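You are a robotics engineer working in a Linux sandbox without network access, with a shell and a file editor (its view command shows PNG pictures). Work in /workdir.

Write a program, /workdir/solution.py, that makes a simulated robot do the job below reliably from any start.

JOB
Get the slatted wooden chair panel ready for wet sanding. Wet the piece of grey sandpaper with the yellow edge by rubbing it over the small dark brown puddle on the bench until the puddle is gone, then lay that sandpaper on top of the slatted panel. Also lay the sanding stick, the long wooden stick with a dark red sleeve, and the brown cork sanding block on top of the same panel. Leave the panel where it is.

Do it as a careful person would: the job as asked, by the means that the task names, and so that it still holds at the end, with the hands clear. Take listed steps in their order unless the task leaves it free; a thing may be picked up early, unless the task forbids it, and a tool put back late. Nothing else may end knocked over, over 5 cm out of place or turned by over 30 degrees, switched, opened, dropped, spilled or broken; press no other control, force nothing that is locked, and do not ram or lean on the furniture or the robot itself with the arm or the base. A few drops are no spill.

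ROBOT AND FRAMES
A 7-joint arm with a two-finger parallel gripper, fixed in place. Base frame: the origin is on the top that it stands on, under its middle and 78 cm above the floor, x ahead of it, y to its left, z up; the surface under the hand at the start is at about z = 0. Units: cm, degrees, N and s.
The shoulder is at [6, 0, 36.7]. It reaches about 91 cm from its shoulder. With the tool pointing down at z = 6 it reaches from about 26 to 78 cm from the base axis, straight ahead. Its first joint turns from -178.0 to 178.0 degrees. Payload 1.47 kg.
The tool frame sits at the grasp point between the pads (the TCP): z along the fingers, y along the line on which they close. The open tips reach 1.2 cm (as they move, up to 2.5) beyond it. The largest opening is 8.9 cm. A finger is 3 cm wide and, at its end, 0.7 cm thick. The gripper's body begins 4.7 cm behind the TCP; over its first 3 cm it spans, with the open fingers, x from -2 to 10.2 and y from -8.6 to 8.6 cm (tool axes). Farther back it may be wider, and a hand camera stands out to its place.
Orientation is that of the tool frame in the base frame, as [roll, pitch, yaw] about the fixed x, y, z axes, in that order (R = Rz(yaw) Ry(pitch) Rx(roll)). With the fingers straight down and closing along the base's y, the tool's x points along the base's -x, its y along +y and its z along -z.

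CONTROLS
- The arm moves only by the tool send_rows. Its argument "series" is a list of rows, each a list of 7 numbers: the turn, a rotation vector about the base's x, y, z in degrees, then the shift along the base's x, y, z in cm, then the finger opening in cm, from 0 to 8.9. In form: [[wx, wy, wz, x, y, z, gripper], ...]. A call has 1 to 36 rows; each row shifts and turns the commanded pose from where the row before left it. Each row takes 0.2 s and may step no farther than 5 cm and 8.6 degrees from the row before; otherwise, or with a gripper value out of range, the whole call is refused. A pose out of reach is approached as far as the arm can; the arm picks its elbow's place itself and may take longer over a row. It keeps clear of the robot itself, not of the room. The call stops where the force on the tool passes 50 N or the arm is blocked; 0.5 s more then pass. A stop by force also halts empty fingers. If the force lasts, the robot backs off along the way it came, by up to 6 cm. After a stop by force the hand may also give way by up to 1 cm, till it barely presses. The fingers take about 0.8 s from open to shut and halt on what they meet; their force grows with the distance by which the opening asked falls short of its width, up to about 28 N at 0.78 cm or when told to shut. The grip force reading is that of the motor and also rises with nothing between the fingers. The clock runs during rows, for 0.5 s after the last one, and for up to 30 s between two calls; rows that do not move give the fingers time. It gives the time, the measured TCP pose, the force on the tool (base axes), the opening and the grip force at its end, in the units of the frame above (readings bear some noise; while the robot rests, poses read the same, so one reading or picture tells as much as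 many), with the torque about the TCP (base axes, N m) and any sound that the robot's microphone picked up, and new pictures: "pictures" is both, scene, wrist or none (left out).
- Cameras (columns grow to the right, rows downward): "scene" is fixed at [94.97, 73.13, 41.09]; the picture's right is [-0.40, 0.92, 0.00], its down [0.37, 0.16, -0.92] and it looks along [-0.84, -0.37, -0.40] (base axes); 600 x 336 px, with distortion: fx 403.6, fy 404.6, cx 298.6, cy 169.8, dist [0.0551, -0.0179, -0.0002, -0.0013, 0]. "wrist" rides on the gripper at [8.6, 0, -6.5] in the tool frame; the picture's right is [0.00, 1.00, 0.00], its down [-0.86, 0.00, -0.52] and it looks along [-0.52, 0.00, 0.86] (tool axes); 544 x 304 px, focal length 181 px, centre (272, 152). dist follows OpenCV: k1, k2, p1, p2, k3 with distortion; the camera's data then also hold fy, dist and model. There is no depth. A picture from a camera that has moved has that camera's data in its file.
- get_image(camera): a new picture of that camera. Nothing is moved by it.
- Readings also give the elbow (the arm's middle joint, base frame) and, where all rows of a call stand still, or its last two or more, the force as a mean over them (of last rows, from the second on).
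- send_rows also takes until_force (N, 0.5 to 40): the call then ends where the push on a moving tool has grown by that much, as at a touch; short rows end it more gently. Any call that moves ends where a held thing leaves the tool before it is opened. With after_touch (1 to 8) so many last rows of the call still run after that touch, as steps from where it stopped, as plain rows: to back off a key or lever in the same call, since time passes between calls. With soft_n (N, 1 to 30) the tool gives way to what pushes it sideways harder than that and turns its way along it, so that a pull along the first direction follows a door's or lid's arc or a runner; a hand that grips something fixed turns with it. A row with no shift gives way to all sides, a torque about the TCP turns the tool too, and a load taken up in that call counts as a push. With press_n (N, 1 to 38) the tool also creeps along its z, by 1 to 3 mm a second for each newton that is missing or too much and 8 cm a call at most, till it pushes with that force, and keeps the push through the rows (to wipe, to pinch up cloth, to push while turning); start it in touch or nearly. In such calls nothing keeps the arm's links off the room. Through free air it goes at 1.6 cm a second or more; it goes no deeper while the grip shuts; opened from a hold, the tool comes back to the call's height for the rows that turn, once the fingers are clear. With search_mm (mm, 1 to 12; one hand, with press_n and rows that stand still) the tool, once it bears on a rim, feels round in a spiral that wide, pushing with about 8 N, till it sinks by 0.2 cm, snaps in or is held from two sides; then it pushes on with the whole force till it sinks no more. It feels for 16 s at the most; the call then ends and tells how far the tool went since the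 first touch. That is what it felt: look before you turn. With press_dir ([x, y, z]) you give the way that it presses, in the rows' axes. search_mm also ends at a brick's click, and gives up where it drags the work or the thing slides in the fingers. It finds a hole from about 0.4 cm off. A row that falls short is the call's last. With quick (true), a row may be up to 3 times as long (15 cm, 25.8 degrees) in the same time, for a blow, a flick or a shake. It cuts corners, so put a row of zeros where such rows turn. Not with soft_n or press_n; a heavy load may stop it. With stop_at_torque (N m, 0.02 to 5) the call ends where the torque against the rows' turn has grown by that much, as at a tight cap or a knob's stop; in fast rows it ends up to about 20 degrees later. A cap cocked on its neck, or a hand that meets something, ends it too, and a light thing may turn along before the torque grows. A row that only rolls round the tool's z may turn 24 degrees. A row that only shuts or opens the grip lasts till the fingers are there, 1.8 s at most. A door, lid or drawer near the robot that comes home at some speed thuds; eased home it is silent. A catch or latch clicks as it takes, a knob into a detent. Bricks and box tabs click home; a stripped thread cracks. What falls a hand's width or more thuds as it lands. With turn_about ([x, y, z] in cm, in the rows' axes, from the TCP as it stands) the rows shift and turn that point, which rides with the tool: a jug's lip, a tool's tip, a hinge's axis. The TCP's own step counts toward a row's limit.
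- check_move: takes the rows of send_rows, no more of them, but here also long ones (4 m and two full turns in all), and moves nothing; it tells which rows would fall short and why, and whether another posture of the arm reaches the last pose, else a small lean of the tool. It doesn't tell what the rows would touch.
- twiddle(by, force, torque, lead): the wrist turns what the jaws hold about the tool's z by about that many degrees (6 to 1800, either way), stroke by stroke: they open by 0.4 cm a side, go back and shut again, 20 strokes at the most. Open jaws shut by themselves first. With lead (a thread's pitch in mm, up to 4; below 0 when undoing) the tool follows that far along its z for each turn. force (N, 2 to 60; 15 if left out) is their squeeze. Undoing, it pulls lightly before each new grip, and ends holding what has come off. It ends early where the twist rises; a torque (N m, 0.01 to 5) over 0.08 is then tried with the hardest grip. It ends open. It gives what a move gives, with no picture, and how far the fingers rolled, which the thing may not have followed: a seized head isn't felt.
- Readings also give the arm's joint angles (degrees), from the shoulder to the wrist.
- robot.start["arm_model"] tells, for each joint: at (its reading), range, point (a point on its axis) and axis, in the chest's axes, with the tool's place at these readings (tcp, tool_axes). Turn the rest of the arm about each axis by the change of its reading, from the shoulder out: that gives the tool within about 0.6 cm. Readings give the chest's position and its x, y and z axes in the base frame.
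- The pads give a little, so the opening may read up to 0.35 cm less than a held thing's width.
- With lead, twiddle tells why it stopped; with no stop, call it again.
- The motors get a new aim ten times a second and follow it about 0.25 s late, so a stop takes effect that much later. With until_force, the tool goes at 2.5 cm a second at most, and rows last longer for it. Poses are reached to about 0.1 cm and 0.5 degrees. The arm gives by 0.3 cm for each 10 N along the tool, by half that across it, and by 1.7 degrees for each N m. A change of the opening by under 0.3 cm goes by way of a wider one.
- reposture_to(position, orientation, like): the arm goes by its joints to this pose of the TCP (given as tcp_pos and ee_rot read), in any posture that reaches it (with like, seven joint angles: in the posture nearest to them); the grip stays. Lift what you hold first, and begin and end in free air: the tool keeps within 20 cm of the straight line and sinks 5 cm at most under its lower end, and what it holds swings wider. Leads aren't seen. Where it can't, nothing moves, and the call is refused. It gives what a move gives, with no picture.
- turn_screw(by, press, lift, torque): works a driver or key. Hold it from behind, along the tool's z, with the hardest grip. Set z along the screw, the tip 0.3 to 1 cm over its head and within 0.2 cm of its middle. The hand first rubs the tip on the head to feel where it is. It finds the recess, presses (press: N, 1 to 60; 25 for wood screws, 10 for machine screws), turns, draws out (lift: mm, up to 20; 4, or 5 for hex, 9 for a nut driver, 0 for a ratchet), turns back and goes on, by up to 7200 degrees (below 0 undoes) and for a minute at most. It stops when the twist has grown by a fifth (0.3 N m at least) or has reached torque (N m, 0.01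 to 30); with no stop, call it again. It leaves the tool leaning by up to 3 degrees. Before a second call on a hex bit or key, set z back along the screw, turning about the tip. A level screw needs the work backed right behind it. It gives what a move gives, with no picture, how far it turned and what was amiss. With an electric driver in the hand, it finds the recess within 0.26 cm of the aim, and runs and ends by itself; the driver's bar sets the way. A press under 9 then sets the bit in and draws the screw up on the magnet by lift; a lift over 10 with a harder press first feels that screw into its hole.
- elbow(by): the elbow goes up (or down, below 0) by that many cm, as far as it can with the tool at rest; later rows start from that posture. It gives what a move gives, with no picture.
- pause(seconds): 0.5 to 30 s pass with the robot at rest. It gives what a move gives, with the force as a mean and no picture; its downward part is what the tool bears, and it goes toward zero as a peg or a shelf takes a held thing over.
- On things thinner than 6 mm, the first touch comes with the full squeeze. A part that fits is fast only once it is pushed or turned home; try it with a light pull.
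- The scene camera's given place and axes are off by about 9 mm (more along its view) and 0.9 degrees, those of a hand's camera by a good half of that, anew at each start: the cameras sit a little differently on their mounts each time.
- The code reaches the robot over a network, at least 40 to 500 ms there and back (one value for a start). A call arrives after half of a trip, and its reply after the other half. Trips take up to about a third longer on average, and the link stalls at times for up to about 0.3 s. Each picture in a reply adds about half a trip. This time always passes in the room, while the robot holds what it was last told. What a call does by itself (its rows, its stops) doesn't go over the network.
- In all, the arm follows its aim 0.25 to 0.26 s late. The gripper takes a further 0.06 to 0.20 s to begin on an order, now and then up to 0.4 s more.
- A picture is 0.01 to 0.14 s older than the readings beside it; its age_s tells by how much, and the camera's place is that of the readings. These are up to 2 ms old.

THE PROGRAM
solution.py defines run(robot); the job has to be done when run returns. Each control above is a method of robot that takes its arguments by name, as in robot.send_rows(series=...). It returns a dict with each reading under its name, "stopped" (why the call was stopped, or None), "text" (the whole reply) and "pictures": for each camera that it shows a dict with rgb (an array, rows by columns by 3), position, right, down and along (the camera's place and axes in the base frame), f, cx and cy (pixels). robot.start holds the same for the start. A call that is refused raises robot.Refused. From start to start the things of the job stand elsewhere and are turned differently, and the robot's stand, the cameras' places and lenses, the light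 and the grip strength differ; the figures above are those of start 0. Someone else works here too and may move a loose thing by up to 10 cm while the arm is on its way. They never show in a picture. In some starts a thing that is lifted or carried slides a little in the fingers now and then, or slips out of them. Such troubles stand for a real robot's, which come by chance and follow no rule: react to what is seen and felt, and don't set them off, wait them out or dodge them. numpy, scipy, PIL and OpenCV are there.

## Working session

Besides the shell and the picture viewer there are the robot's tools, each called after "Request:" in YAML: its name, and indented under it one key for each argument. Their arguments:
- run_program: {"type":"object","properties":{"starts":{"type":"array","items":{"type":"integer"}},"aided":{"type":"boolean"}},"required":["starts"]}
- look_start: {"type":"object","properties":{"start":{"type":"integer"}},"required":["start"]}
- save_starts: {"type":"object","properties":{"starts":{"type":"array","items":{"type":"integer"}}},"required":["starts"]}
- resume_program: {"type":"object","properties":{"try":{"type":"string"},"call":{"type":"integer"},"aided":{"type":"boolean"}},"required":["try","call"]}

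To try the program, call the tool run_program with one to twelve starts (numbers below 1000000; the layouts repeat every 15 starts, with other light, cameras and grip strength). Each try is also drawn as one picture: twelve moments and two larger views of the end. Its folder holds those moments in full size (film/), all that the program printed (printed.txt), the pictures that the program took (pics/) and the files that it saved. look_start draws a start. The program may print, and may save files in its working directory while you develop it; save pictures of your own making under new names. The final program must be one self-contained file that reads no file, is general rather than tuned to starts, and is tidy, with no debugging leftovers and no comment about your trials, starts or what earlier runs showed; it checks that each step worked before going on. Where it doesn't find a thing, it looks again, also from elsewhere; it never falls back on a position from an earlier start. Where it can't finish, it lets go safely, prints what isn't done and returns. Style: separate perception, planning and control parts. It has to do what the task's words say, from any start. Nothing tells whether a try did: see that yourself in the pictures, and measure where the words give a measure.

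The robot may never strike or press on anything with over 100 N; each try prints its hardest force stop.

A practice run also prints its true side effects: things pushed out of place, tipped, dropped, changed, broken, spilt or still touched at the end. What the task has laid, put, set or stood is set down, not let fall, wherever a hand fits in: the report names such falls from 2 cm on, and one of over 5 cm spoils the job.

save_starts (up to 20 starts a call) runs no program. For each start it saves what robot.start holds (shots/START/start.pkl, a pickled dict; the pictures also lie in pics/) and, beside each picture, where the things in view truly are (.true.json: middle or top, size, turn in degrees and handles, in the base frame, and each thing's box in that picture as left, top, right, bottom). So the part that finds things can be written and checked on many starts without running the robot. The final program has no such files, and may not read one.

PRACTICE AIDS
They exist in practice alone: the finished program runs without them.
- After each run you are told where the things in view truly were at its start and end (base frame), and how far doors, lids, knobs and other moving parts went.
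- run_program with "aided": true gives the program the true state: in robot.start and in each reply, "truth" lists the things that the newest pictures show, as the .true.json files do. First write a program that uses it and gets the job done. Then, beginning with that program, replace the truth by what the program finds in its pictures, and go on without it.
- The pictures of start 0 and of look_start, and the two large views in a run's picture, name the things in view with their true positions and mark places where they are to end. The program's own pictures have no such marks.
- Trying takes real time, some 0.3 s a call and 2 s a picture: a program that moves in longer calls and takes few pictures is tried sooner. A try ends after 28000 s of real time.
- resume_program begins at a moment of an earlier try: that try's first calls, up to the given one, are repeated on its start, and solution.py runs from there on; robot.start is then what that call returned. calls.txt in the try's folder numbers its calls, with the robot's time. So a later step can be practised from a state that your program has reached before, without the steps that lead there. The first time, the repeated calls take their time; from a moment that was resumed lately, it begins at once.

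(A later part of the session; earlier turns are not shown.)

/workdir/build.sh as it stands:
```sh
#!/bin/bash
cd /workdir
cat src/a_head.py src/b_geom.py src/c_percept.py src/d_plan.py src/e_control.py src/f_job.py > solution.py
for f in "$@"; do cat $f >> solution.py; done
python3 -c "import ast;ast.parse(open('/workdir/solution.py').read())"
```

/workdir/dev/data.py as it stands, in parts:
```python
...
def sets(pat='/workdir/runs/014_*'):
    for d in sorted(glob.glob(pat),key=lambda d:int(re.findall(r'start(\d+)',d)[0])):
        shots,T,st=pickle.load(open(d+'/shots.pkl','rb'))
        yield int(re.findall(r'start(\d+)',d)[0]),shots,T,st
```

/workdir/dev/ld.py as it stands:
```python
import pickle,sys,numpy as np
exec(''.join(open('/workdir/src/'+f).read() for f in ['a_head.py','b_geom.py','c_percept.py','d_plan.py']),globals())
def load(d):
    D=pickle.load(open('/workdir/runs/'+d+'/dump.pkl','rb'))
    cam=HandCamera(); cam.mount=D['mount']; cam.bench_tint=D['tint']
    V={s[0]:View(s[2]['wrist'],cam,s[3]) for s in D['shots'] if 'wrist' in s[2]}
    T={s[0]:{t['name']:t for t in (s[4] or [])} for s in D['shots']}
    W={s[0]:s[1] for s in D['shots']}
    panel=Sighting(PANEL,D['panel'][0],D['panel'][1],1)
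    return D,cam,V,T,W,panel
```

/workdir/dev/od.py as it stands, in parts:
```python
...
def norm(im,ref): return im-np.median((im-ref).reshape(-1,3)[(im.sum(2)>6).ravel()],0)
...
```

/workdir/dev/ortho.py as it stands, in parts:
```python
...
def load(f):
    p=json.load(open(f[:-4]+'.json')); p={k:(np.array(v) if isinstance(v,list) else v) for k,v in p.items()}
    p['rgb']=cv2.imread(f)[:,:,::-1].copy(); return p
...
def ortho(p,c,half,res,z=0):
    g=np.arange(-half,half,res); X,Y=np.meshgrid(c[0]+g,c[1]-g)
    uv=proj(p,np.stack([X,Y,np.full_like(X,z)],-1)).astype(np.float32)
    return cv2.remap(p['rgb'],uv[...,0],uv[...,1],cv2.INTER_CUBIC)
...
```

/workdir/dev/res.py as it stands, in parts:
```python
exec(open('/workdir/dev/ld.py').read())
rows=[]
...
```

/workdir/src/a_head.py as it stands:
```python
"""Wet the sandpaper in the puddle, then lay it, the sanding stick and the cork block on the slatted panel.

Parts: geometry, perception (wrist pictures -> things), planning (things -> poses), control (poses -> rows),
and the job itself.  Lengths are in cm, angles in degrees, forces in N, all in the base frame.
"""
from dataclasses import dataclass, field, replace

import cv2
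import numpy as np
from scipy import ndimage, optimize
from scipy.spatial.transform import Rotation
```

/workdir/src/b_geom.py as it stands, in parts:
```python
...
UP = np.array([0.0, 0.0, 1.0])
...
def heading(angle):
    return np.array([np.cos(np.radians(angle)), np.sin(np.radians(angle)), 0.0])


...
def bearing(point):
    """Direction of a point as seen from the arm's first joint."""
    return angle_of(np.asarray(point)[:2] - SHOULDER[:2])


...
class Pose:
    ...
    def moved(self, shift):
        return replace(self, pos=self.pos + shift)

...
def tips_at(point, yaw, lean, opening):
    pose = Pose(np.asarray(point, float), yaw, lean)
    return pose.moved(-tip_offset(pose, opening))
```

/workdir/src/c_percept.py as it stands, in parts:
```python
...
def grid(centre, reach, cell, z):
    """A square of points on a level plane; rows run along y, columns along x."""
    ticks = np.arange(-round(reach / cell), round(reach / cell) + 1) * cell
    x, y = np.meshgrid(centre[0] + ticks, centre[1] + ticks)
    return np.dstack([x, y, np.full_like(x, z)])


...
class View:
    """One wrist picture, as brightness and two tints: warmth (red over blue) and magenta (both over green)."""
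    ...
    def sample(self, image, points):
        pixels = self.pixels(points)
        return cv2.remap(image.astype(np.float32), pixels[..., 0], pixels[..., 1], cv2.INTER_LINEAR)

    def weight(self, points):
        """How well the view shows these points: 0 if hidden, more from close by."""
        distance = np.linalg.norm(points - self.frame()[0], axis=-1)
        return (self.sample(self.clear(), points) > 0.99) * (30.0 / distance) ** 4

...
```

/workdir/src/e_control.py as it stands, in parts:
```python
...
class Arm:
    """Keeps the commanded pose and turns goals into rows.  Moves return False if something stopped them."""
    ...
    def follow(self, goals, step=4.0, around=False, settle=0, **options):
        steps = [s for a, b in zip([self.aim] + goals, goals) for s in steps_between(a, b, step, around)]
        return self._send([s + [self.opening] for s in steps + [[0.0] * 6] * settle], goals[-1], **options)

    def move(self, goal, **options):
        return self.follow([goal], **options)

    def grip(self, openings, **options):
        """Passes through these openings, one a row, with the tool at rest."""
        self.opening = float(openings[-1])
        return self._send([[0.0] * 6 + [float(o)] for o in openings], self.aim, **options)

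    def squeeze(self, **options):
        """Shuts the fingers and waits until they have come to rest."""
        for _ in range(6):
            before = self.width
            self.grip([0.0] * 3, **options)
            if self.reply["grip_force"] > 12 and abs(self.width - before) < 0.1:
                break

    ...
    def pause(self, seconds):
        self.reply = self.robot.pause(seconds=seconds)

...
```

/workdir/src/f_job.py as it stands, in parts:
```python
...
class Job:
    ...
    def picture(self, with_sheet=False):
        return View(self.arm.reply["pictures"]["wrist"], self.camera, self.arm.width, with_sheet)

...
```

View /workdir/tmp/a.png

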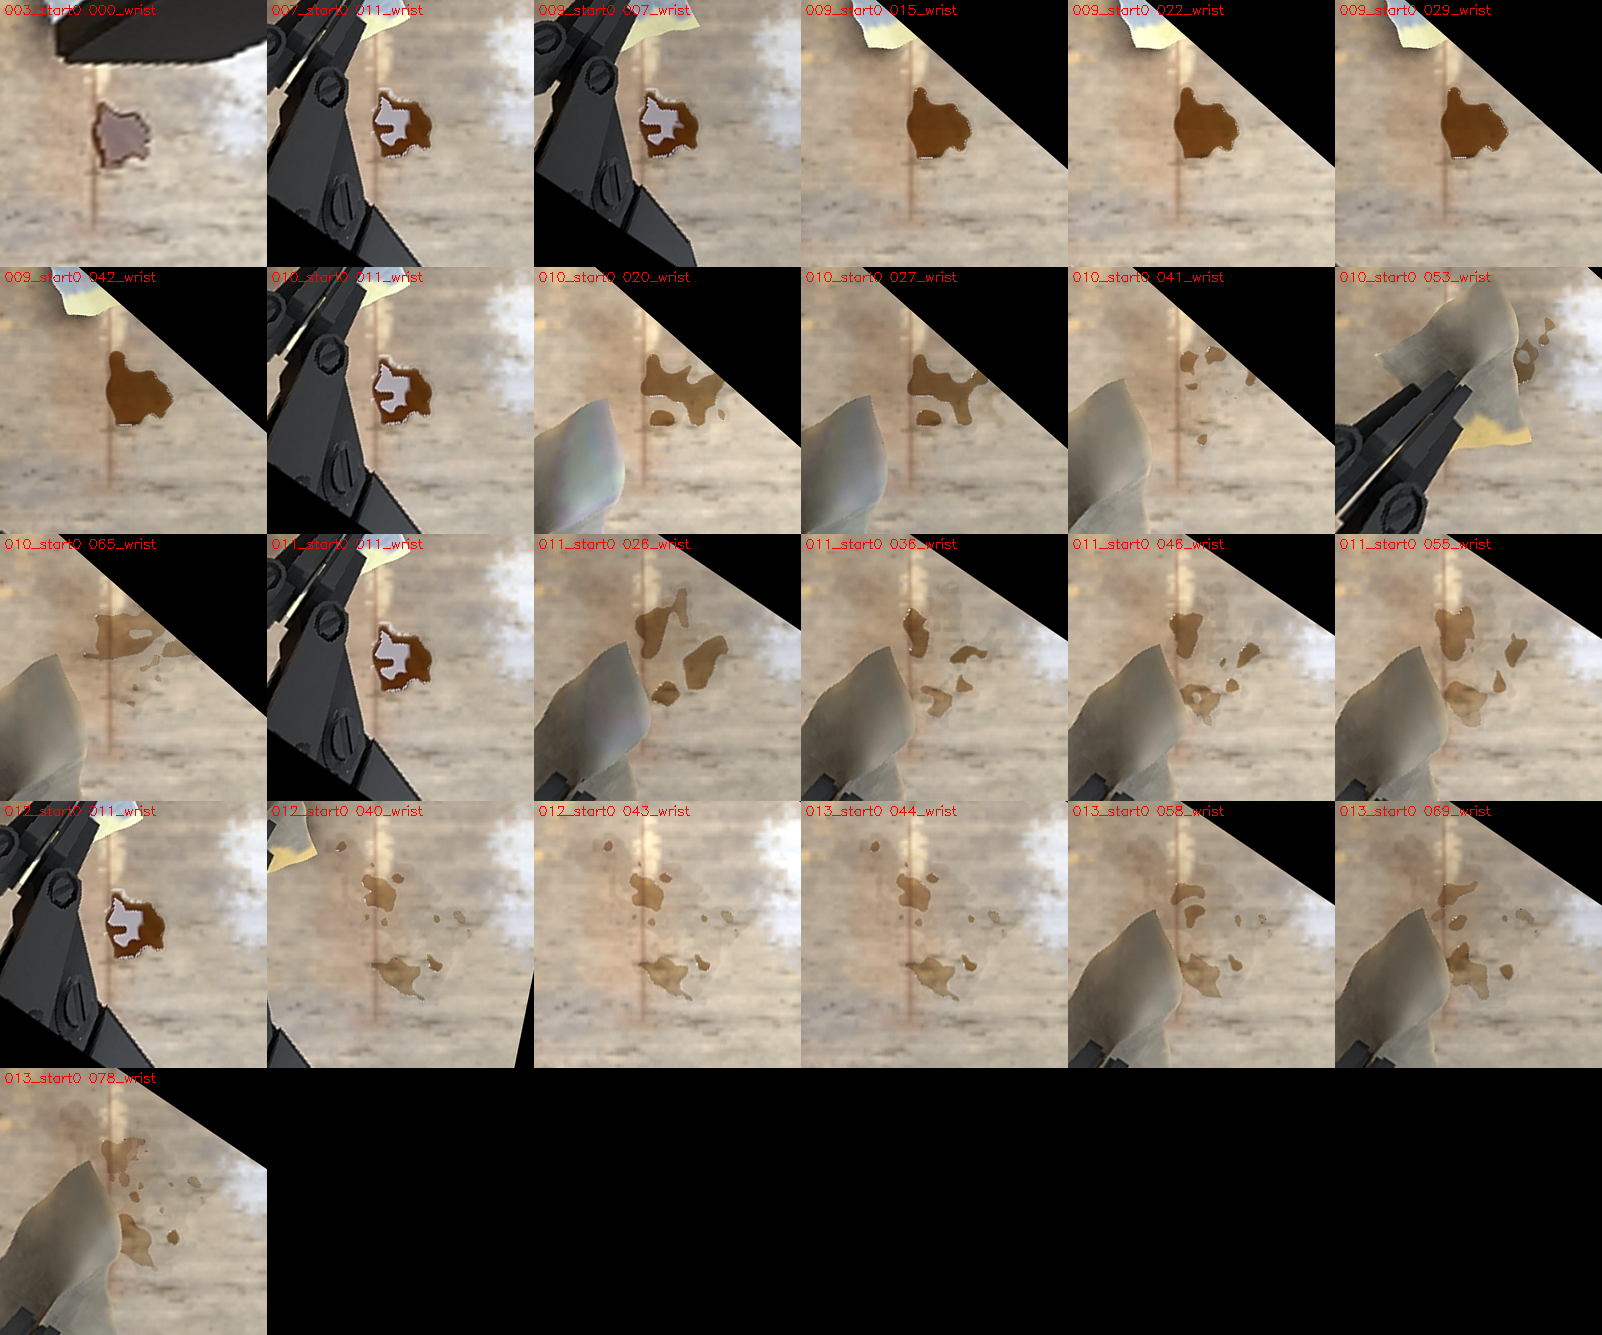

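```bash
cd /workdir; cat > /tmp/t.py <<'E'
import sys; sys.path.insert(0,'/workdir/dev')
from ortho import *
def lin(x): 
    x=x/255.; return np.where(x<0.04045,x/12.92,((x+.055)/1.055)**2.4)
fs=['016_start0/pics/'+f for f in ['021_wrist.png']]+['009_start0/pics/%03d_wrist.png'%k for k in (15,22,29,42)]+['010_start0/pics/%03d_wrist.png'%k for k in (20,27,41,65)]+['011_start0/pics/%03d_wrist.png'%k for k in (26,55)]+['012_start0/pics/043_wrist.png']
ims=[]
for f in fs:
    im=ortho(load('/workdir/runs/'+f),(52,52),7,0.035).astype(float)
    w=np.log(im[...,0]+4)-np.log(im[...,2]+4)
    m=w>1.0
    from scipy import ndimage
    core=ndimage.binary_erosion(m,iterations=8)
    print(f,'area',m.sum()*.035**2, np.median(im[core],0) if core.any() else '', 'bench',np.median(im[(w<0.4)&(im.sum(2)>300)],0))
    ims.append(im[:,:,::-1])
cv2.imwrite('/workdir/tmp/a.png',np.vstack([np.hstack(ims[i:i+4]) for i in range(0,12,4)]).astype(np.uint8))
E
python3 /tmp/t.py; cat runs/009_start0/calls.txt | head -40 | tr '\n' ';'; cat runs/016_start0/log.txt | sed -n 1,75p | cut -c1-130
```

```text
1 1.7 s send_rows;2 4.9 s send_rows;3 8.3 s send_rows;4 11.2 s send_rows;5 18.6 s send_rows;6 19.9 s send_rows;7 21.4 s send_rows;8 23.7 s send_rows;9 25.1 s send_rows;10 27.8 s send_rows;11 29.7 s send_rows;12 32.1 s send_rows;13 35.0 s send_rows;14 37.1 s send_rows;15 38.5 s send_rows;16 39.5 s send_rows;17 40.6 s send_rows;18 42.4 s send_rows;19 44.3 s send_rows;20 46.4 s send_rows;21 47.6 s send_rows;22 50.3 s send_rows;23 52.1 s send_rows;24 54.6 s send_rows;25 57.3 s send_rows;26 59.5 s send_rows;27 60.7 s send_rows;28 62.3 s send_rows;29 64.0 s send_rows;30 75.0 s pause;31 78.4 s send_rows;32 82.4 s send_rows;33 83.6 s send_rows;34 85.8 s send_rows;1 t3.2 _run_code/survey/reposture p[26.11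, 36.86, 37.95] F[-0.1, 0.1, 0.0] w8.88 g0.0   
2 t7.8 survey/sweep/look p[32.73, -32.36, 37.59] F[0.7, 0.0, -0.2] w8.88 g0.1   
3 t8.8 sweep/look/grip p[32.73, -32.37, 37.59] F[-0.1, 0.1, -0.2] w8.88 g0.0   paper[49.0, 63.6, 0.2] stick[35.3, 51.8, 1.4]y-82 t
4 t11.4 survey/sweep/look p[46.3, -10.9, 37.96] F[-0.4, 0.5, 0.6] w8.88 g0.1   
5 t12.4 sweep/look/grip p[46.28, -10.94, 37.97] F[-0.5, -1.0, -0.5] w8.88 g0.0   paper[49.0, 63.6, 0.2] stick[35.3, 51.8, 1.4]y-82
6 t15.0 survey/sweep/look p[45.51, 14.28, 37.83] F[0.3, 0.8, -0.6] w8.88 g0.1   
7 t16.0 sweep/look/grip p[45.51, 14.24, 37.84] F[-0.6, 0.1, -0.4] w8.88 g0.0   paper[49.0, 63.6, 0.2] stick[35.3, 51.8, 1.4]y-82 t
8 t18.6 survey/sweep/look p[30.13, 34.3, 38.03] F[0.1, 0.6, 0.6] w8.88 g0.0   
9 t19.6 sweep/look/grip p[30.16, 34.28, 38.04] F[-0.6, 0.4, 0.3] w8.88 g0.1   paper[49.0, 63.6, 0.2] stick[35.3, 51.8, 1.4]y-82 t0
10 t22.2 survey/sweep/look p[6.2, 41.74, 37.99] F[0.1, -0.1, -0.6] w8.88 g0.1   
11 t23.2 sweep/look/grip p[6.24, 41.77, 37.98] F[1.2, -0.3, 0.1] w8.88 g0.1   paper[49.0, 63.6, 0.2] stick[35.3, 51.8, 1.4]y-82 t0
12 t39.5 find_puddle/locate/look p[44.58, 57.11, 17.84] F[0.5, -0.7, 0.9] w8.88 g0.0   
13 t40.5 locate/look/grip p[44.56, 57.13, 17.84] F[-0.2, -0.3, -0.1] w8.88 g0.2   paper[49.0, 63.6, 0.2] stick[35.3, 51.8, 1.4]y-8
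14 t42.1 _run_code/find_puddle/look p[44.24, 56.82, 19.87] F[-0.1, -0.6, -0.4] w8.88 g0.1   
15 t43.1 find_puddle/look/grip p[44.25, 56.83, 19.88] F[0.8, 0.4, 0.1] w8.88 g0.0   paper[49.0, 63.6, 0.2] stick[35.3, 51.8, 1.4]y
16 t45.1 _run_code/find_puddle/look p[47.01, 46.27, 13.97] F[0.2, 0.1, 0.3] w8.88 g0.0   
17 t46.1 find_puddle/look/grip p[47.02, 46.29, 13.99] F[-0.5, 0.2, -0.1] w8.88 g0.1   paper[49.0, 63.6, 0.2] stick[35.3, 51.8, 1.4
18 t47.9 pinch_sheet/locate/look p[44.24, 57.11, 18.13] F[0.2, 0.0, -0.3] w8.88 g0.0   
19 t48.9 locate/look/grip p[44.27, 57.08, 18.1] F[0.1, 0.4, 0.8] w8.88 g0.0   paper[49.0, 63.6, 0.2] stick[35.3, 51.8, 1.4]y-82 t0
20 t50.9 pinch_sheet/still_there/look p[46.11, 59.57, 9.67] F[-0.4, 0.5, 0.3] w4.49 g0.0   
21 t51.9 still_there/look/grip p[46.11, 59.57, 9.71] F[0.5, -0.1, 0.2] w4.49 g0.1   paper[49.0, 63.6, 0.2] stick[35.3, 51.8, 1.4]y
22 t53.7 _run_code/pinch_sheet/move p[48.57, 62.95, 4.45] F[-0.2, 0.0, 0.5] w4.49 g0.1   
23 t56.3 pinch_sheet/touch_down/move p[48.64, 62.96, 2.75] F[-0.4, 0.2, -0.1] w4.49 g0.0 stopped in row 9: the force on the tool c
24 t59.5 _run_code/pinch_sheet/grip p[48.72, 63.23, 2.88] F[-1.3, 0.9, 6.4] w0.55 g2.2   
25 t61.4 pinch_sheet/squeeze/grip p[48.73, 63.22, 2.86] F[-1.7, -0.1, 7.0] w0.23 g27.6   
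26 t62.8 pinch_sheet/squeeze/grip p[48.72, 63.23, 2.86] F[-0.1, 1.1, 6.1] w0.23 g27.9   
27 t64.3 _run_code/pinch_sheet/move p[47.73, 61.75, 4.96] F[-0.1, -0.2, -0.3] w0.14 g28.4   
28 t66.3 wipe_puddle/lower_sheet/carry p[52.17, 51.92, 3.42] F[-0.3, 0.3, 0.5] w0.14 g28.2   
29 t68.0 lower_sheet/touch_down/move p[52.23, 52.04, 2.94] F[0.0, 1.1, 1.2] w0.14 g27.7 stopped in row 4: the force on the tool ch
30 t69.4 firm_again/squeeze/grip p[52.14, 52.02, 2.99] F[-0.1, 0.5, 1.6] w0.14 g27.9   
31 t77.4 _run_code/wipe_puddle/carry p[52.61, 51.61, 2.91] F[-0.9, 0.3, 1.5] w0.14 g28.4   
32 t78.4 _run_code/wipe_puddle/carry p[52.24, 51.96, 2.87] F[1.3, -0.4, 1.5] w0.14 g28.0   
33 t80.0 wipe_puddle/soak/grip p[52.2, 52.01, 2.87] F[-0.9, 0.3, 0.7] w0.96 g0.1   
34 t81.0 wipe_puddle/soak/move p[52.23, 51.96, 3.26] F[0.4, -0.2, -0.6] w0.96 g0.0   
35 t84.8 wipe_puddle/soak/pause p[52.22, 51.97, 3.24] F[1.2, -0.5, 0.0] w0.96 g0.0   
36 t92.9 _run_code/wipe_puddle/soak p[50.98, 53.08, 3.14] F[0.0, 0.3, -0.1] w0.96 g0.0   
37 t94.7 _run_code/wipe_puddle/soak p[52.25, 51.96, 3.17] F[0.1, -0.6, -0.6] w0.96 g0.0   
38 t98.5 wipe_puddle/soak/pause p[52.22, 52.03, 3.22] F[0.9, -0.5, 0.7] w0.96 g0.0   
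39 t104.3 wipe_puddle/soak/move p[58.41, 46.33, 3.07] F[-0.8, -0.1, 0.6] w0.96 g0.4   
40 t105.3 wipe_puddle/soak/move p[58.45, 46.25, 2.97] F[0.4, -0.1, -1.0] w0.96 g0.1   
41 t111.5 soak/squeeze/grip p[58.45, 46.25, 2.99] F[0.3, 0.0, 1.2] w0.21 g8.3   
42 t113.0 soak/squeeze/grip p[58.45, 46.25, 2.99] F[0.4, 0.2, 1.1] w0.21 g7.7   
43 t114.4 soak/squeeze/grip p[58.45, 46.25, 2.99] F[0.0, 0.4, 0.7] w0.21 g9.0   
44 t115.8 soak/squeeze/grip p[58.45, 46.25, 2.99] F[-0.2, 1.1, 0.2] w0.21 g8.5   
45 t117.2 soak/squeeze/grip p[58.45, 46.25, 2.98] F[-0.1, 0.3, -0.3] w0.21 g7.6   
46 t118.6 soak/squeeze/grip p[58.45, 46.25, 2.99] F[-0.7, 0.6, -0.1] w0.21 g8.0   
47 t120.6 _run_code/wipe_puddle/carry p[59.24, 43.43, 8.03] F[-1.1, -0.3, -0.1] w0.21 g7.9   paper[59.7, 44.1, 5.4] stick[35.3, 51
48 t123.4 wipe_puddle/lower_sheet/carry p[52.72, 56.4, 4.35] F[0.0, 0.0, -0.3] w0.21 g7.3   
49 t125.6 lower_sheet/touch_down/move p[52.94, 56.51, 2.94] F[-0.1, 1.2, 0.5] w0.21 g8.3 stopped in row 7: the force on the tool c
50 t127.0 firm_again/squeeze/grip p[52.94, 56.5, 2.93] F[0.4, 1.1, 1.3] w0.21 g8.4   
51 t128.4 firm_again/squeeze/grip p[52.94, 56.5, 2.93] F[0.6, 0.9, 1.7] w0.21 g7.9   
52 t129.8 firm_again/squeeze/grip p[52.94, 56.5, 2.93] F[-0.1, 0.5, 0.7] w0.21 g7.8   
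53 t131.3 firm_again/squeeze/grip p[52.94, 56.5, 2.93] F[-0.1, -0.2, 1.3] w0.21 g8.0   
54 t132.7 firm_again/squeeze/grip p[52.94, 56.5, 2.93] F[0.5, 1.0, 1.6] w0.21 g7.7   
55 t134.1 firm_again/squeeze/grip p[52.94, 56.5, 2.93] F[0.2, 0.4, 1.5] w0.21 g7.6   
56 t135.5 wipe_puddle/soak/grip p[52.88, 56.42, 2.93] F[-0.1, 0.6, 0.1] w0.99 g0.2   
57 t136.5 wipe_puddle/soak/move p[52.83, 56.46, 3.17] F[0.2, -0.4, 0.4] w0.99 g0.1   
58 t140.3 wipe_puddle/soak/pause p[52.84, 56.48, 3.21] F[-0.5, -0.3, -0.3] w0.99 g0.1   
59 t148.3 _run_code/wipe_puddle/soak p[51.66, 57.4, 3.31] F[-0.3, 1.0, -0.7] w0.99 g0.1   
60 t150.2 _run_code/wipe_puddle/soak p[52.94, 56.35, 3.25] F[-0.2, -0.1, -0.7] w0.99 g0.0   
61 t154.0 wipe_puddle/soak/pause p[52.89, 56.38, 3.23] F[-0.4, 0.1, 0.1] w0.99 g0.0   
62 t159.8 wipe_puddle/soak/move p[59.21, 50.76, 3.21] F[-0.8, -0.9, 0.0] w0.99 g0.2   
63 t160.8 wipe_puddle/soak/move p[59.23, 50.72, 2.99] F[0.2, 0.7, 0.2] w0.99 g0.2   
64 t162.8 soak/squeeze/grip p[59.22, 50.73, 3.07] F[-0.5, 0.5, -0.1] w0.16 g27.8   
65 t164.2 soak/squeeze/grip p[59.22, 50.73, 3.07] F[-0.3, 0.3, 0.5] w0.16 g28.4   
66 t166.7 _run_code/wipe_puddle/carry p[59.34, 43.11, 8.07] F[-0.4, -0.2, 0.0] w0.16 g28.1   paper[59.8, 43.9, 5.4] stick[35.3, 51
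67 t168.2 _run_code/lay_sheet/carry p[59.22, 43.13, 9.25] F[-0.2, 0.1, 0.0] w0.16 g28.4   
68 t173.2 lay_sheet/lower_sheet/carry p[1.3, 52.37, 6.98] F[0.7, 0.5, 0.0] w0.16 g27.1   
69 t175.3 lower_sheet/touch_down/move p[1.21, 52.35, 5.69] F[-0.5, 0.3, 0.4] w0.16 g27.4 stopped in row 6: the force on the tool c
70 t176.7 firm_again/squeeze/grip p[1.22, 52.35, 5.7] F[-0.8, 1.3, 0.2] w0.16 g27.8   
71 t179.5 _run_code/lay_sheet/grip p[1.21, 52.32, 5.67] F[-0.1, -0.2, 0.3] w4.04 g0.2   
72 t181.5 _run_code/lay_sheet/move p[1.3, 52.4, 10.82] F[-0.7, -0.3, -0.2] w4.04 g0.0   
73 t183.3 _run_module_as_main/_run_code/look p[2.2, 44.96, 18.34] F[0.4, -0.4, -0.4] w8.9 g0.2   
74 t184.3 _run_code/look/grip p[2.16, 45.02, 18.32] F[0.0, 0.4, 0.5] w8.9 g0.1   paper[0.9, 53.2, 3.4] stick[35.3, 51.8, 1.4]y-82 
75 t187.1 pick/locate/look p[31.3, 45.26, 17.88] F[0.1, -0.5, -1.5] w8.9 g0.1   Traceback (most recent call last):
  File "/tmp/t.py", line 8, in <module>
    im=ortho(load('/workdir/runs/'+f),(52,52),7,0.035).astype(float)
             ~~~~^^^^^^^^^^^^^^^^^^^^
  File "/workdir/dev/ortho.py", line 3, in load
    p=json.load(open(f[:-4]+'.json')); p={k:(np.array(v) if isinstance(v,list) else v) for k,v in p.items()}
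                ~~~~^^^^^^^^^^^^^^^^
FileNotFoundError: [Errno 2] No such file or directory: '/workdir/runs/016_start0/pics/021_wrist.json'
```

View /workdir/tmp/a.png

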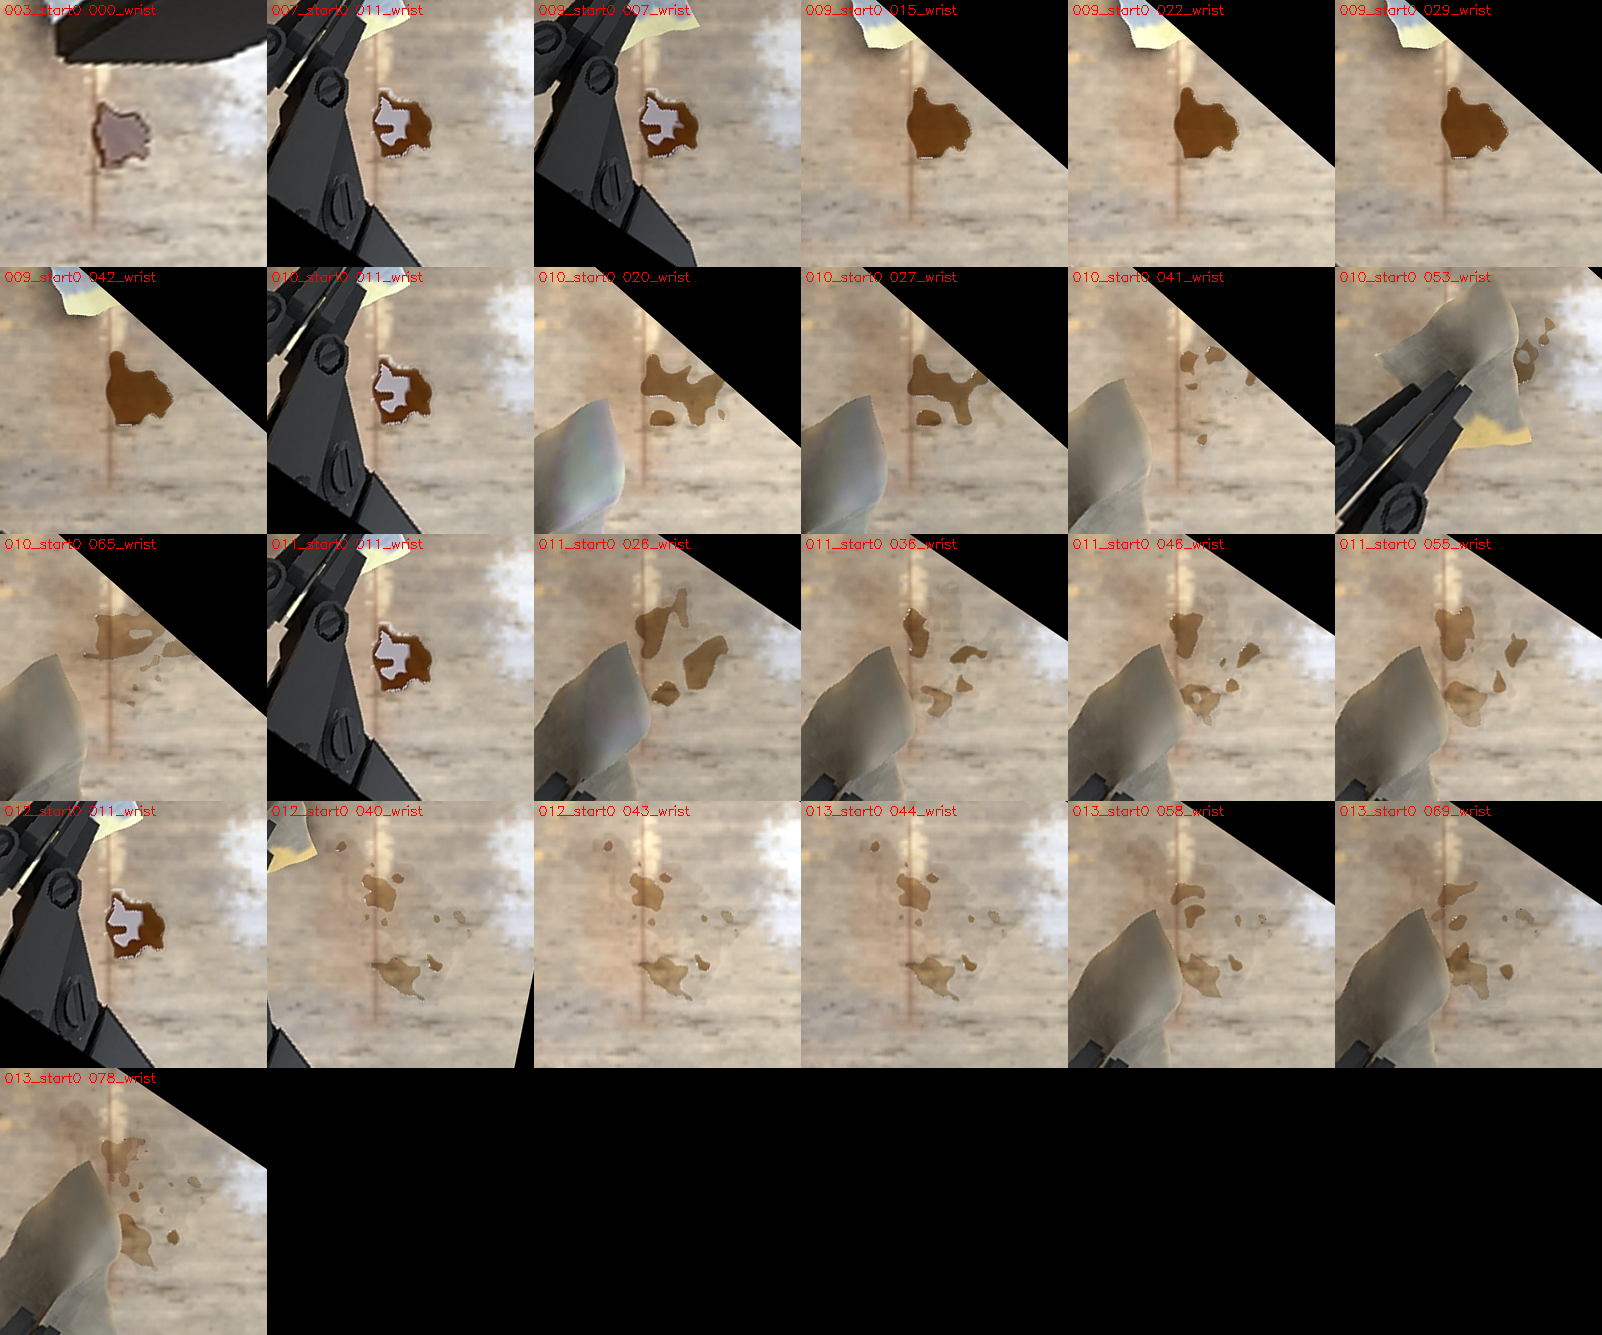

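```bash
cd /workdir; ls runs/016_start0/pics | grep wrist.png | head -14 | tr '\n' ' '; sed -i "s/'021_wrist.png'/'022_wrist.png'/" /tmp/t.py; python3 /tmp/t.py
```

```text
000_wrist.png 004_wrist.png 006_wrist.png 009_wrist.png 011_wrist.png 014_wrist.png 017_wrist.png 019_wrist.png 022_wrist.png 024_wrist.png 027_wrist.png 063_wrist.png 086_wrist.png 095_wrist.png 016_start0/pics/022_wrist.png area 13.728575000000003 [103.  56.  16.] bench [198. 179. 157.]
009_start0/pics/015_wrist.png area 14.967050000000002 [100.  58.  20.] bench [188. 168. 147.]
009_start0/pics/022_wrist.png area 15.027075000000002 [108.  63.  22.] bench [201. 180. 158.]
009_start0/pics/029_wrist.png area 15.267175000000002 [100.  58.  20.] bench [185. 166. 145.]
009_start0/pics/042_wrist.png area 15.808625000000003 [96. 56. 20.] bench [177. 159. 139.]
010_start0/pics/020_wrist.png area 0.0024500000000000004  bench [195. 174. 153.]
010_start0/pics/027_wrist.png area 0.023275000000000004  bench [168. 150. 130.]
010_start0/pics/041_wrist.png area 0.0  bench [189. 169. 147.]
010_start0/pics/065_wrist.png area 0.0  bench [180. 160. 137.]
011_start0/pics/026_wrist.png area 0.0036750000000000003  bench [165. 150. 133.]
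011_start0/pics/055_wrist.png area 0.0  bench [184. 166. 146.]
012_start0/pics/043_wrist.png area 0.0  bench [197. 179. 160.]
```

View /workdir/tmp/a.png

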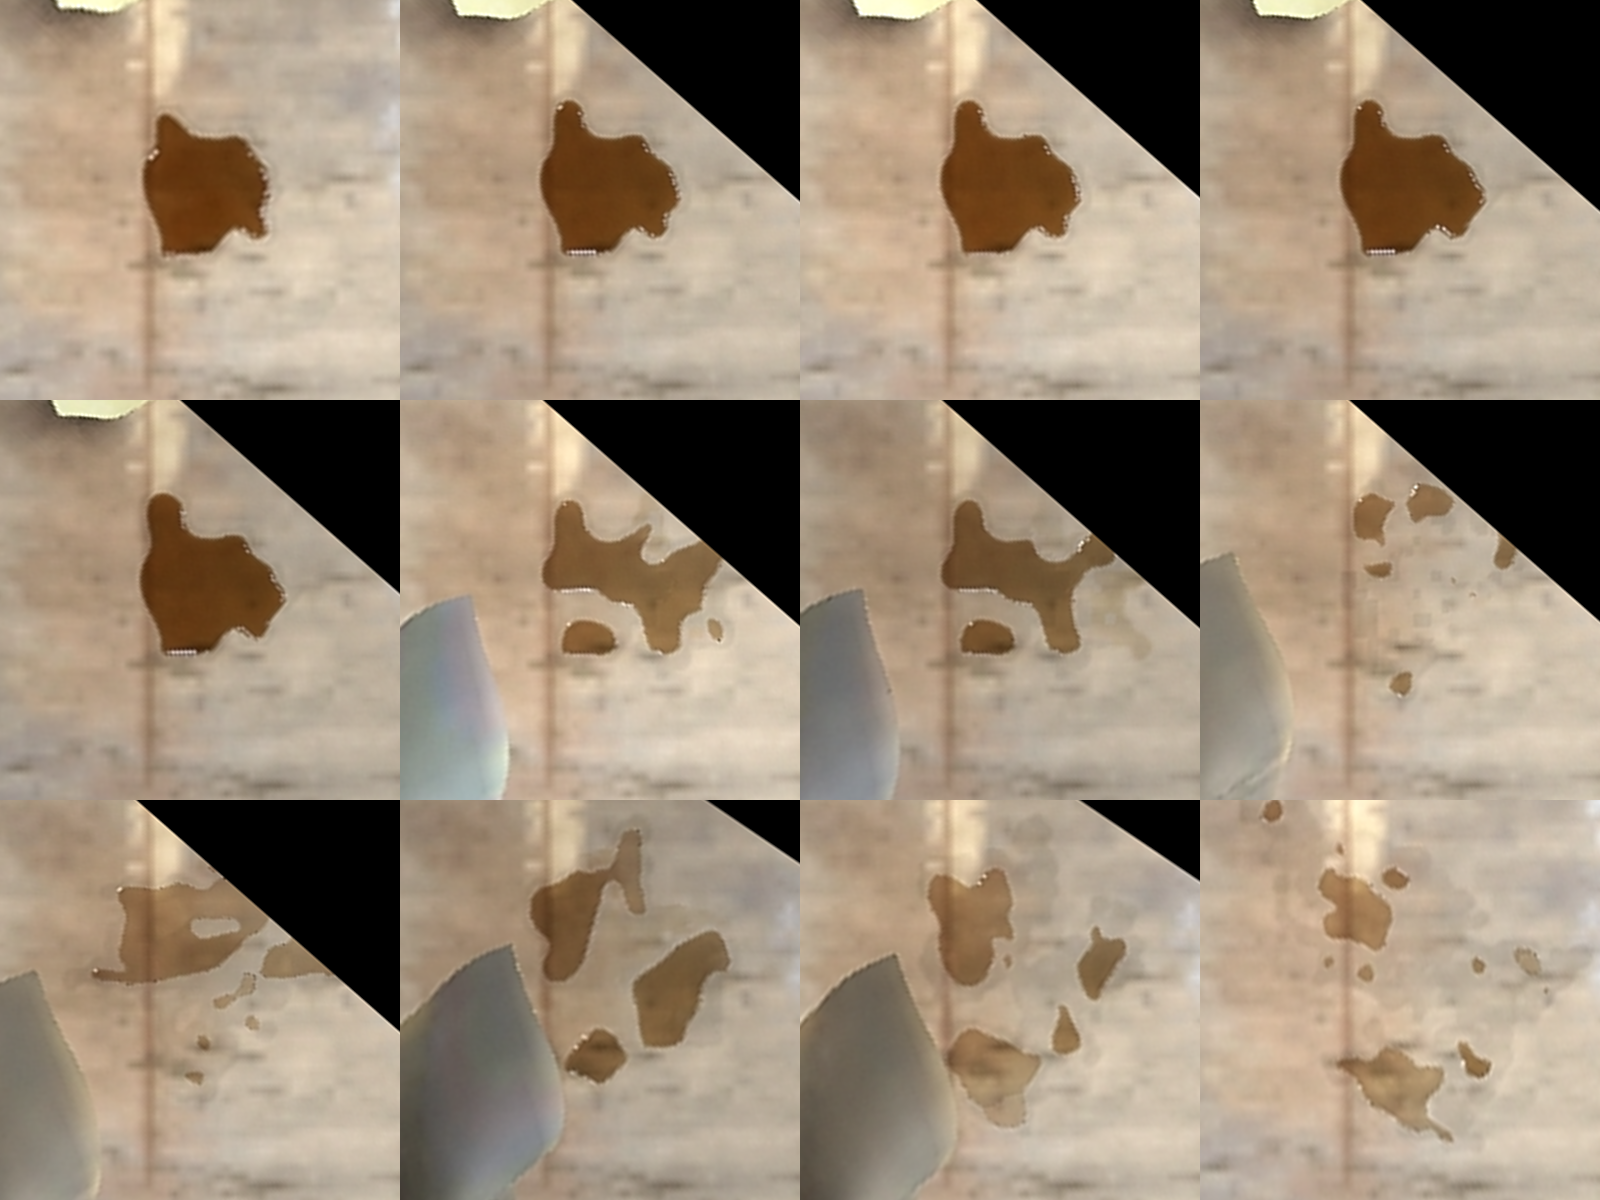

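```bash
cd /workdir; cat > /tmp/t.py <<'E'
import sys; sys.path.insert(0,'/workdir/dev')
from ortho import *
from scipy import ndimage
def lin(x): 
    x=x/255.; return np.where(x<0.04045,x/12.92,((x+.055)/1.055)**2.4)
fs=['009_start0/pics/%03d_wrist.png'%k for k in (15,42)]+['010_start0/pics/%03d_wrist.png'%k for k in (20,27,41,65)]+['011_start0/pics/%03d_wrist.png'%k for k in (26,36,46,55)]+['012_start0/pics/043_wrist.png']+['013_start0/pics/%03d_wrist.png'%k for k in (58,69,78)]
L=[];M=[]
for f in fs:
    im=ortho(load('/workdir/runs/'+f),(52,52),7,0.05).astype(float)
    L.append(np.log(lin(im)+1e-4)); M.append(im.sum(2)>30)
L=np.array(L);M=np.array(M)
for k in range(len(L)):
    m=M[k]&M[0]; L[k]-=np.median((L[k]-L[0])[m],0)
idx=np.argsort(np.where(M,L.sum(3),-99),0)[-2]
ref=np.take_along_axis(L,idx[None,...,None].repeat(3,3),0)[0]
for k,f in enumerate(fs):
    d=ref-L[k]; d-=np.median(d[M[k]],0)
    w=cv2.GaussianBlur(d[...,2]-d[...,0],(0,0),1.5)
    m=(w>0.2)&M[k]
    lab,n=ndimage.label(m)
    s=''
    for j in range(1,n+1):
        c=ndimage.binary_erosion(lab==j,iterations=4)
        if c.sum()>60: s+=' [%.1fcm2 %s]'%((lab==j).sum()*.0025,np.median(d[c],0).round(2))
    print(f[:3],f[-13:-10],'sum %.1f'%(w[m].sum()*.0025),s)
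E
python3 /tmp/t.py
```

```text
009 015 sum 35.3  [17.7cm2 [1.26 2.09 3.53]] [1.9cm2 [0.22 0.47 0.65]] [1.2cm2 [-0.1   0.1   0.24]]
009 042 sum 35.6  [18.8cm2 [1.22 2.02 3.4 ]] [2.0cm2 [0.22 0.47 0.66]] [1.2cm2 [-0.11  0.1   0.23]]
010 020 sum 17.2  [15.8cm2 [0.81 1.19 1.86]] [2.2cm2 [0.84 1.26 1.97]] [2.0cm2 [0.14 0.41 0.59]]
010 027 sum 14.8  [13.5cm2 [0.81 1.19 1.84]] [1.0cm2 [0.07 0.13 0.3 ]] [2.2cm2 [0.85 1.26 2.  ]] [2.0cm2 [0.12 0.38 0.55]]
010 041 sum 3.9  [1.7cm2 [0.64 0.94 1.42]] [1.7cm2 [0.27 0.4  0.66]] [0.7cm2 [0.71 1.04 1.6 ]] [2.0cm2 [0.14 0.4  0.57]] [1.1cm2 [-0.33 -0.12  0.03]]
010 065 sum 9.5  [13.1cm2 [0.44 0.69 1.05]] [2.2cm2 [0.37 0.59 0.95]] [2.0cm2 [0.13 0.39 0.56]]
011 026 sum 15.6  [9.7cm2 [0.64 0.95 1.44]] [8.5cm2 [0.72 1.09 1.72]] [2.9cm2 [0.66 0.99 1.55]]
011 036 sum 9.1  [4.9cm2 [0.73 1.06 1.59]] [2.5cm2 [0.83 1.22 1.9 ]] [1.0cm2 [0.79 0.9  1.18]] [1.2cm2 [0.69 1.03 1.62]] [3.2cm2 [0.4  0.62 1.  ]] [2.2cm2 [1.37 1.43 1.63]]
011 046 sum 9.7  [6.0cm2 [0.66 0.96 1.41]] [2.1cm2 [0.83 1.2  1.84]] [1.1cm2 [0.76 0.86 1.13]] [0.9cm2 [0.65 0.98 1.56]] [5.3cm2 [0.41 0.64 1.01]] [2.3cm2 [1.45 1.48 1.69]]
011 055 sum 11.8  [8.3cm2 [0.45 0.7  1.09]] [2.7cm2 [0.77 1.1  1.66]] [1.3cm2 [0.66 1.   1.57]] [0.8cm2 [0.88 0.99 1.22]] [7.4cm2 [0.34 0.53 0.85]] [1.7cm2 [1.34 1.4  1.59]]
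012 043 sum 9.3  [0.9cm2 [1.27 1.89 2.18]] [3.2cm2 [-8.35 -8.22 -8.01]] [4.3cm2 [0.36 0.6  0.97]] [0.5cm2 [0.51 0.82 1.32]] [0.6cm2 [0.21 0.35 0.6 ]] [1.0cm2 [0.88 1.26 1.95]] [7.9cm2 [0.42 0.64 1.02]] [1.2cm2 [-0.12  0.09  0.24]]
013 058 sum 7.4  [2.1cm2 [0.43 0.66 1.04]] [1.8cm2 [0.58 0.89 1.32]] [1.0cm2 [0.68 0.82 1.09]] [6.6cm2 [0.32 0.52 0.85]] [0.9cm2 [0.72 1.06 1.68]] [3.3cm2 [1.2  1.28 1.5 ]]
013 069 sum 8.5  [2.9cm2 [0.36 0.57 0.89]] [0.8cm2 [0.23 0.38 0.58]] [1.2cm2 [0.37 0.64 0.97]] [1.1cm2 [0.69 0.82 1.1 ]] [7.7cm2 [0.36 0.56 0.91]] [1.0cm2 [0.76 1.14 1.78]] [3.4cm2 [1.23 1.32 1.53]]
013 078 sum 8.6  [5.5cm2 [0.29 0.48 0.73]] [0.6cm2 [0.55 0.85 1.32]] [0.9cm2 [0.47 0.59 0.85]] [6.6cm2 [0.32 0.53 0.89]] [0.9cm2 [0.83 1.21 1.93]] [4.1cm2 [1.39 1.49 1.68]]
```

```bash
cd /workdir; cat > dev/xh.py <<'E'

import pickle
SITE=np.array([51.9,52.0,0.]); YAW=bearing(SITE); U=heading(YAW); V=heading(YAW+90)
class X:
    def __init__(s,robot,tilt=17):
        s.robot=robot; s.arm=Arm(robot); s.arm.opening=0.0; s.shots=[]; s.tilt=tilt
    def at(s,u,v,z,tilt=None,dyaw=0):
        return tips_at(SITE+U*u+V*v+UP*z,YAW+dyaw,U*(s.tilt if tilt is None else tilt),0)
    def go(s,*pts,step=0.35,**k):
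        s.arm.follow([s.at(*p) for p in pts],step=step,**k)
    def shot(s,tag):
        s.arm.grip([s.arm.opening],pictures='wrist'); r=s.arm.reply
        s.shots.append((tag,r['pictures']['wrist'],r['width'])); print(tag,r['time_s'],r['tcp_pos'],r['contact_force'],r['width'],r['grip_force'])
        pickle.dump(s.shots,open('shots.pkl','wb'))
    def high_look(s,tag):
        a=s.arm; a.move(a.aim.moved(UP*4),step=1.5); a.move(s.at(-13,0,8,31),settle=1); s.shot(tag)
    def wait(s,t): s.arm.pause(t)
E
cat > dev/xa.py <<'E'
exec(open('/workdir/dev/ld.py').read())
import glob,os
def lin(x): 
    x=x/255.; return np.where(x<0.04045,x/12.92,((np.abs(x)+.055)/1.055)**2.4)
D,cam,Vs,T,W,panel=load('016_start0')
SITE=np.array([51.9,52.0,0.]); C=0.07; pts=grid(SITE,11,C,0)
def rect(v):
    return np.log(lin(v.sample(v.picture['rgb'],pts))+1e-3), v.weight(pts)>0
def bare():
    # the untouched bench; under the puddle and the sheet, from later views
    L,M=rect(View(D['bare'],cam,8.9)); w=L[...,0]-L[...,2]
    bad=ndimage.binary_dilation(w>1.3,iterations=5)|((pts[...,1]>57.3)&(pts[...,0]<55)&(pts[...,0]>44))
    w8=np.clip(w*100+100,0,255).astype(np.uint8)
    return cv2.inpaint(w8,bad.astype(np.uint8),8,cv2.INPAINT_TELEA)/100.-1, L
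B,L0=bare()
def measure(v):
    L,M=rect(v); M&=np.linalg.norm(pts-SITE,axis=-1)<10.5
    d=L[...,0]-L[...,2]-B; d-=np.median(d[M]); d=cv2.GaussianBlur(d,(0,0),1.0)
    k=L0[...,1]-L[...,1]; k-=np.median(k[M])
    m=ndimage.binary_opening((d>0.25)&M&(L[...,1]>-4.5),iterations=2)
    return L,M,m,m.sum()*C*C,(np.maximum(d-0.3,0)*m).sum()*C*C,(d*d*m).sum()*C*C
_,_,_,a0,o0,q0=measure(View(D['bare'],cam,8.9))
ims=[]
for d in sys.argv[1:]:
    for tag,p,w in pickle.load(open(glob.glob('/workdir/runs/%s_*'%d)[0]+'/shots.pkl','rb')):
        v=View(p,cam,w,with_sheet=w<2)
        L,M,m,a,o,q=measure(v)
        print(d,tag,'area %.1f (of %.1f) offset %.1f%% sqrt %.1f%%'%(a,a0,100*o/o0,100*q/q0))
        im=v.sample(v.picture['rgb'],pts)[...,::-1].clip(0,255).astype(np.uint8).copy()
        im[m^ndimage.binary_erosion(m)]=(255,0,0); im[M^ndimage.binary_erosion(M)]=(0,160,0)
        im=im[::-1].copy(); cv2.putText(im,'%s %s %.0f%%'%(d,tag,100*o/o0),(4,14),0,0.5,(0,0,255),1); ims.append(im)
n=min(5,len(ims))
while len(ims)%n: ims.append(ims[0]*0)
cv2.imwrite('/workdir/tmp/a.png',np.vstack([np.hstack(ims[i:i+n]) for i in range(0,len(ims),n)]))
E
cat > dev/x1.py <<'E'
def run(robot):
    x=X(robot); a=x.arm
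    x.go((0,2.5,3),step=3); x.go((0,2.5,0.35),step=0.5); a.grip([1.0]*2); x.wait(20)
    x.shot('static')
    x.go((0,-2.5,0.35),step=0.15); x.wait(15)
    x.go((0,-11,0.35),step=0.3); x.shot('off1')
    x.go((0,4,0.35),step=0.15); x.wait(10);  x.go((0,-11,0.35),step=0.15); x.shot('off2')
    x.go((-3,-11,0.35),(-3,4,0.35),(3,4,0.35),(3,-11,0.35),(0,-11,0.35),step=0.25); x.shot('off3')
    x.go((0,-11,0.15)); a.squeeze(); x.high_look('end')
E
./build.sh dev/xh.py dev/x1.py; grep -n "^2[5-9] " runs/016_start0/calls.txt
```

```text
25:25 61.4 s send_rows
26:26 62.8 s send_rows
27:27 64.3 s send_rows
28:28 66.3 s send_rows
29:29 68.0 s send_rows
```

Request:
resume_program:
  try: "016_start0"
  call: 27

```text
start 0: the program ran to its end; ended at 240 s after 33 calls; force stops 0; side effects: sandpaper is still touched; picture: runs/017_start0/film.png
truly, at the start (base frame, cm): grey sandpaper middle [49.0, 63.6, 0.2], its own corners [[51.4, 70.0, 0.4], [44.2, 67.3, 0.2], [46.9, 57.9, 1.1], [54.2, 59.6, 0.0]], 100% lying open; slatted chair panel middle [10.0, 45.8, 1.4], turned 92.0 degrees; sanding stick middle [35.3, 51.8, 1.4], turned -82.0 degrees; sanding block middle [39.9, 16.6, 1.5], turned -8.0 degrees
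truly, at the end (base frame, cm): grey sandpaper middle [44.8, 43.7, 8.7], its own corners [[48.0, 49.2, 10.4], [42.2, 46.1, 6.5], [40.8, 39.4, 8.0], [47.8, 40.7, 6.4]], 58% lying open; slatted chair panel middle [10.0, 45.8, 1.4], turned 92.0 degrees; sanding stick middle [35.3, 51.8, 1.4], turned -82.0 degrees; sanding block middle [39.9, 16.6, 1.5], turned -8.0 degrees; crumpled sandpaper scrap middle [66.6, 40.9, 0.4], its own corners [[67.4, 42.3, 0.1], [65.0, 41.5, 0.0], [65.7, 39.3, 0.0], [68.0, 40.5, 0.1]], 100% lying open; crumpled paper scrap middle [69.4, 45.5, 0.6], its own corners [[69.1, 48.9, 0.3], [65.9, 46.7, 0.4], [69.8, 42.0, 0.0], [73.3, 44.9, 0.1]], 100% lying open
static 92.7 [50.49, 54.15, 3.22] [-0.5, -1.0, -0.5] 0.99 0.0
off1 123.9 [60.69, 45.27, 3.32] [0.5, 0.2, -0.3] 0.99 0.1
off2 180.8 [60.67, 45.2, 3.33] [-0.1, -0.6, -0.4] 0.99 0.1
off3 220.3 [60.76, 45.37, 3.28] [0.5, -0.7, 0.8] 0.99 0.0
end 239.3 [43.55, 42.19, 10.94] [-0.6, -0.3, 0.5] 0.22 8.0
```

```bash
cd /workdir; python3 dev/xa.py 017
```

```text
017 static area 0.0 (of 16.4) offset 0.0% sqrt 0.0%
017 off1 area 14.1 (of 16.4) offset 14.3% sqrt 7.3%
017 off2 area 18.4 (of 16.4) offset 11.7% sqrt 6.3%
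017 off3 area 31.2 (of 16.4) offset 18.6% sqrt 9.6%
017 end area 15.4 (of 16.4) offset 8.3% sqrt 4.5%
```

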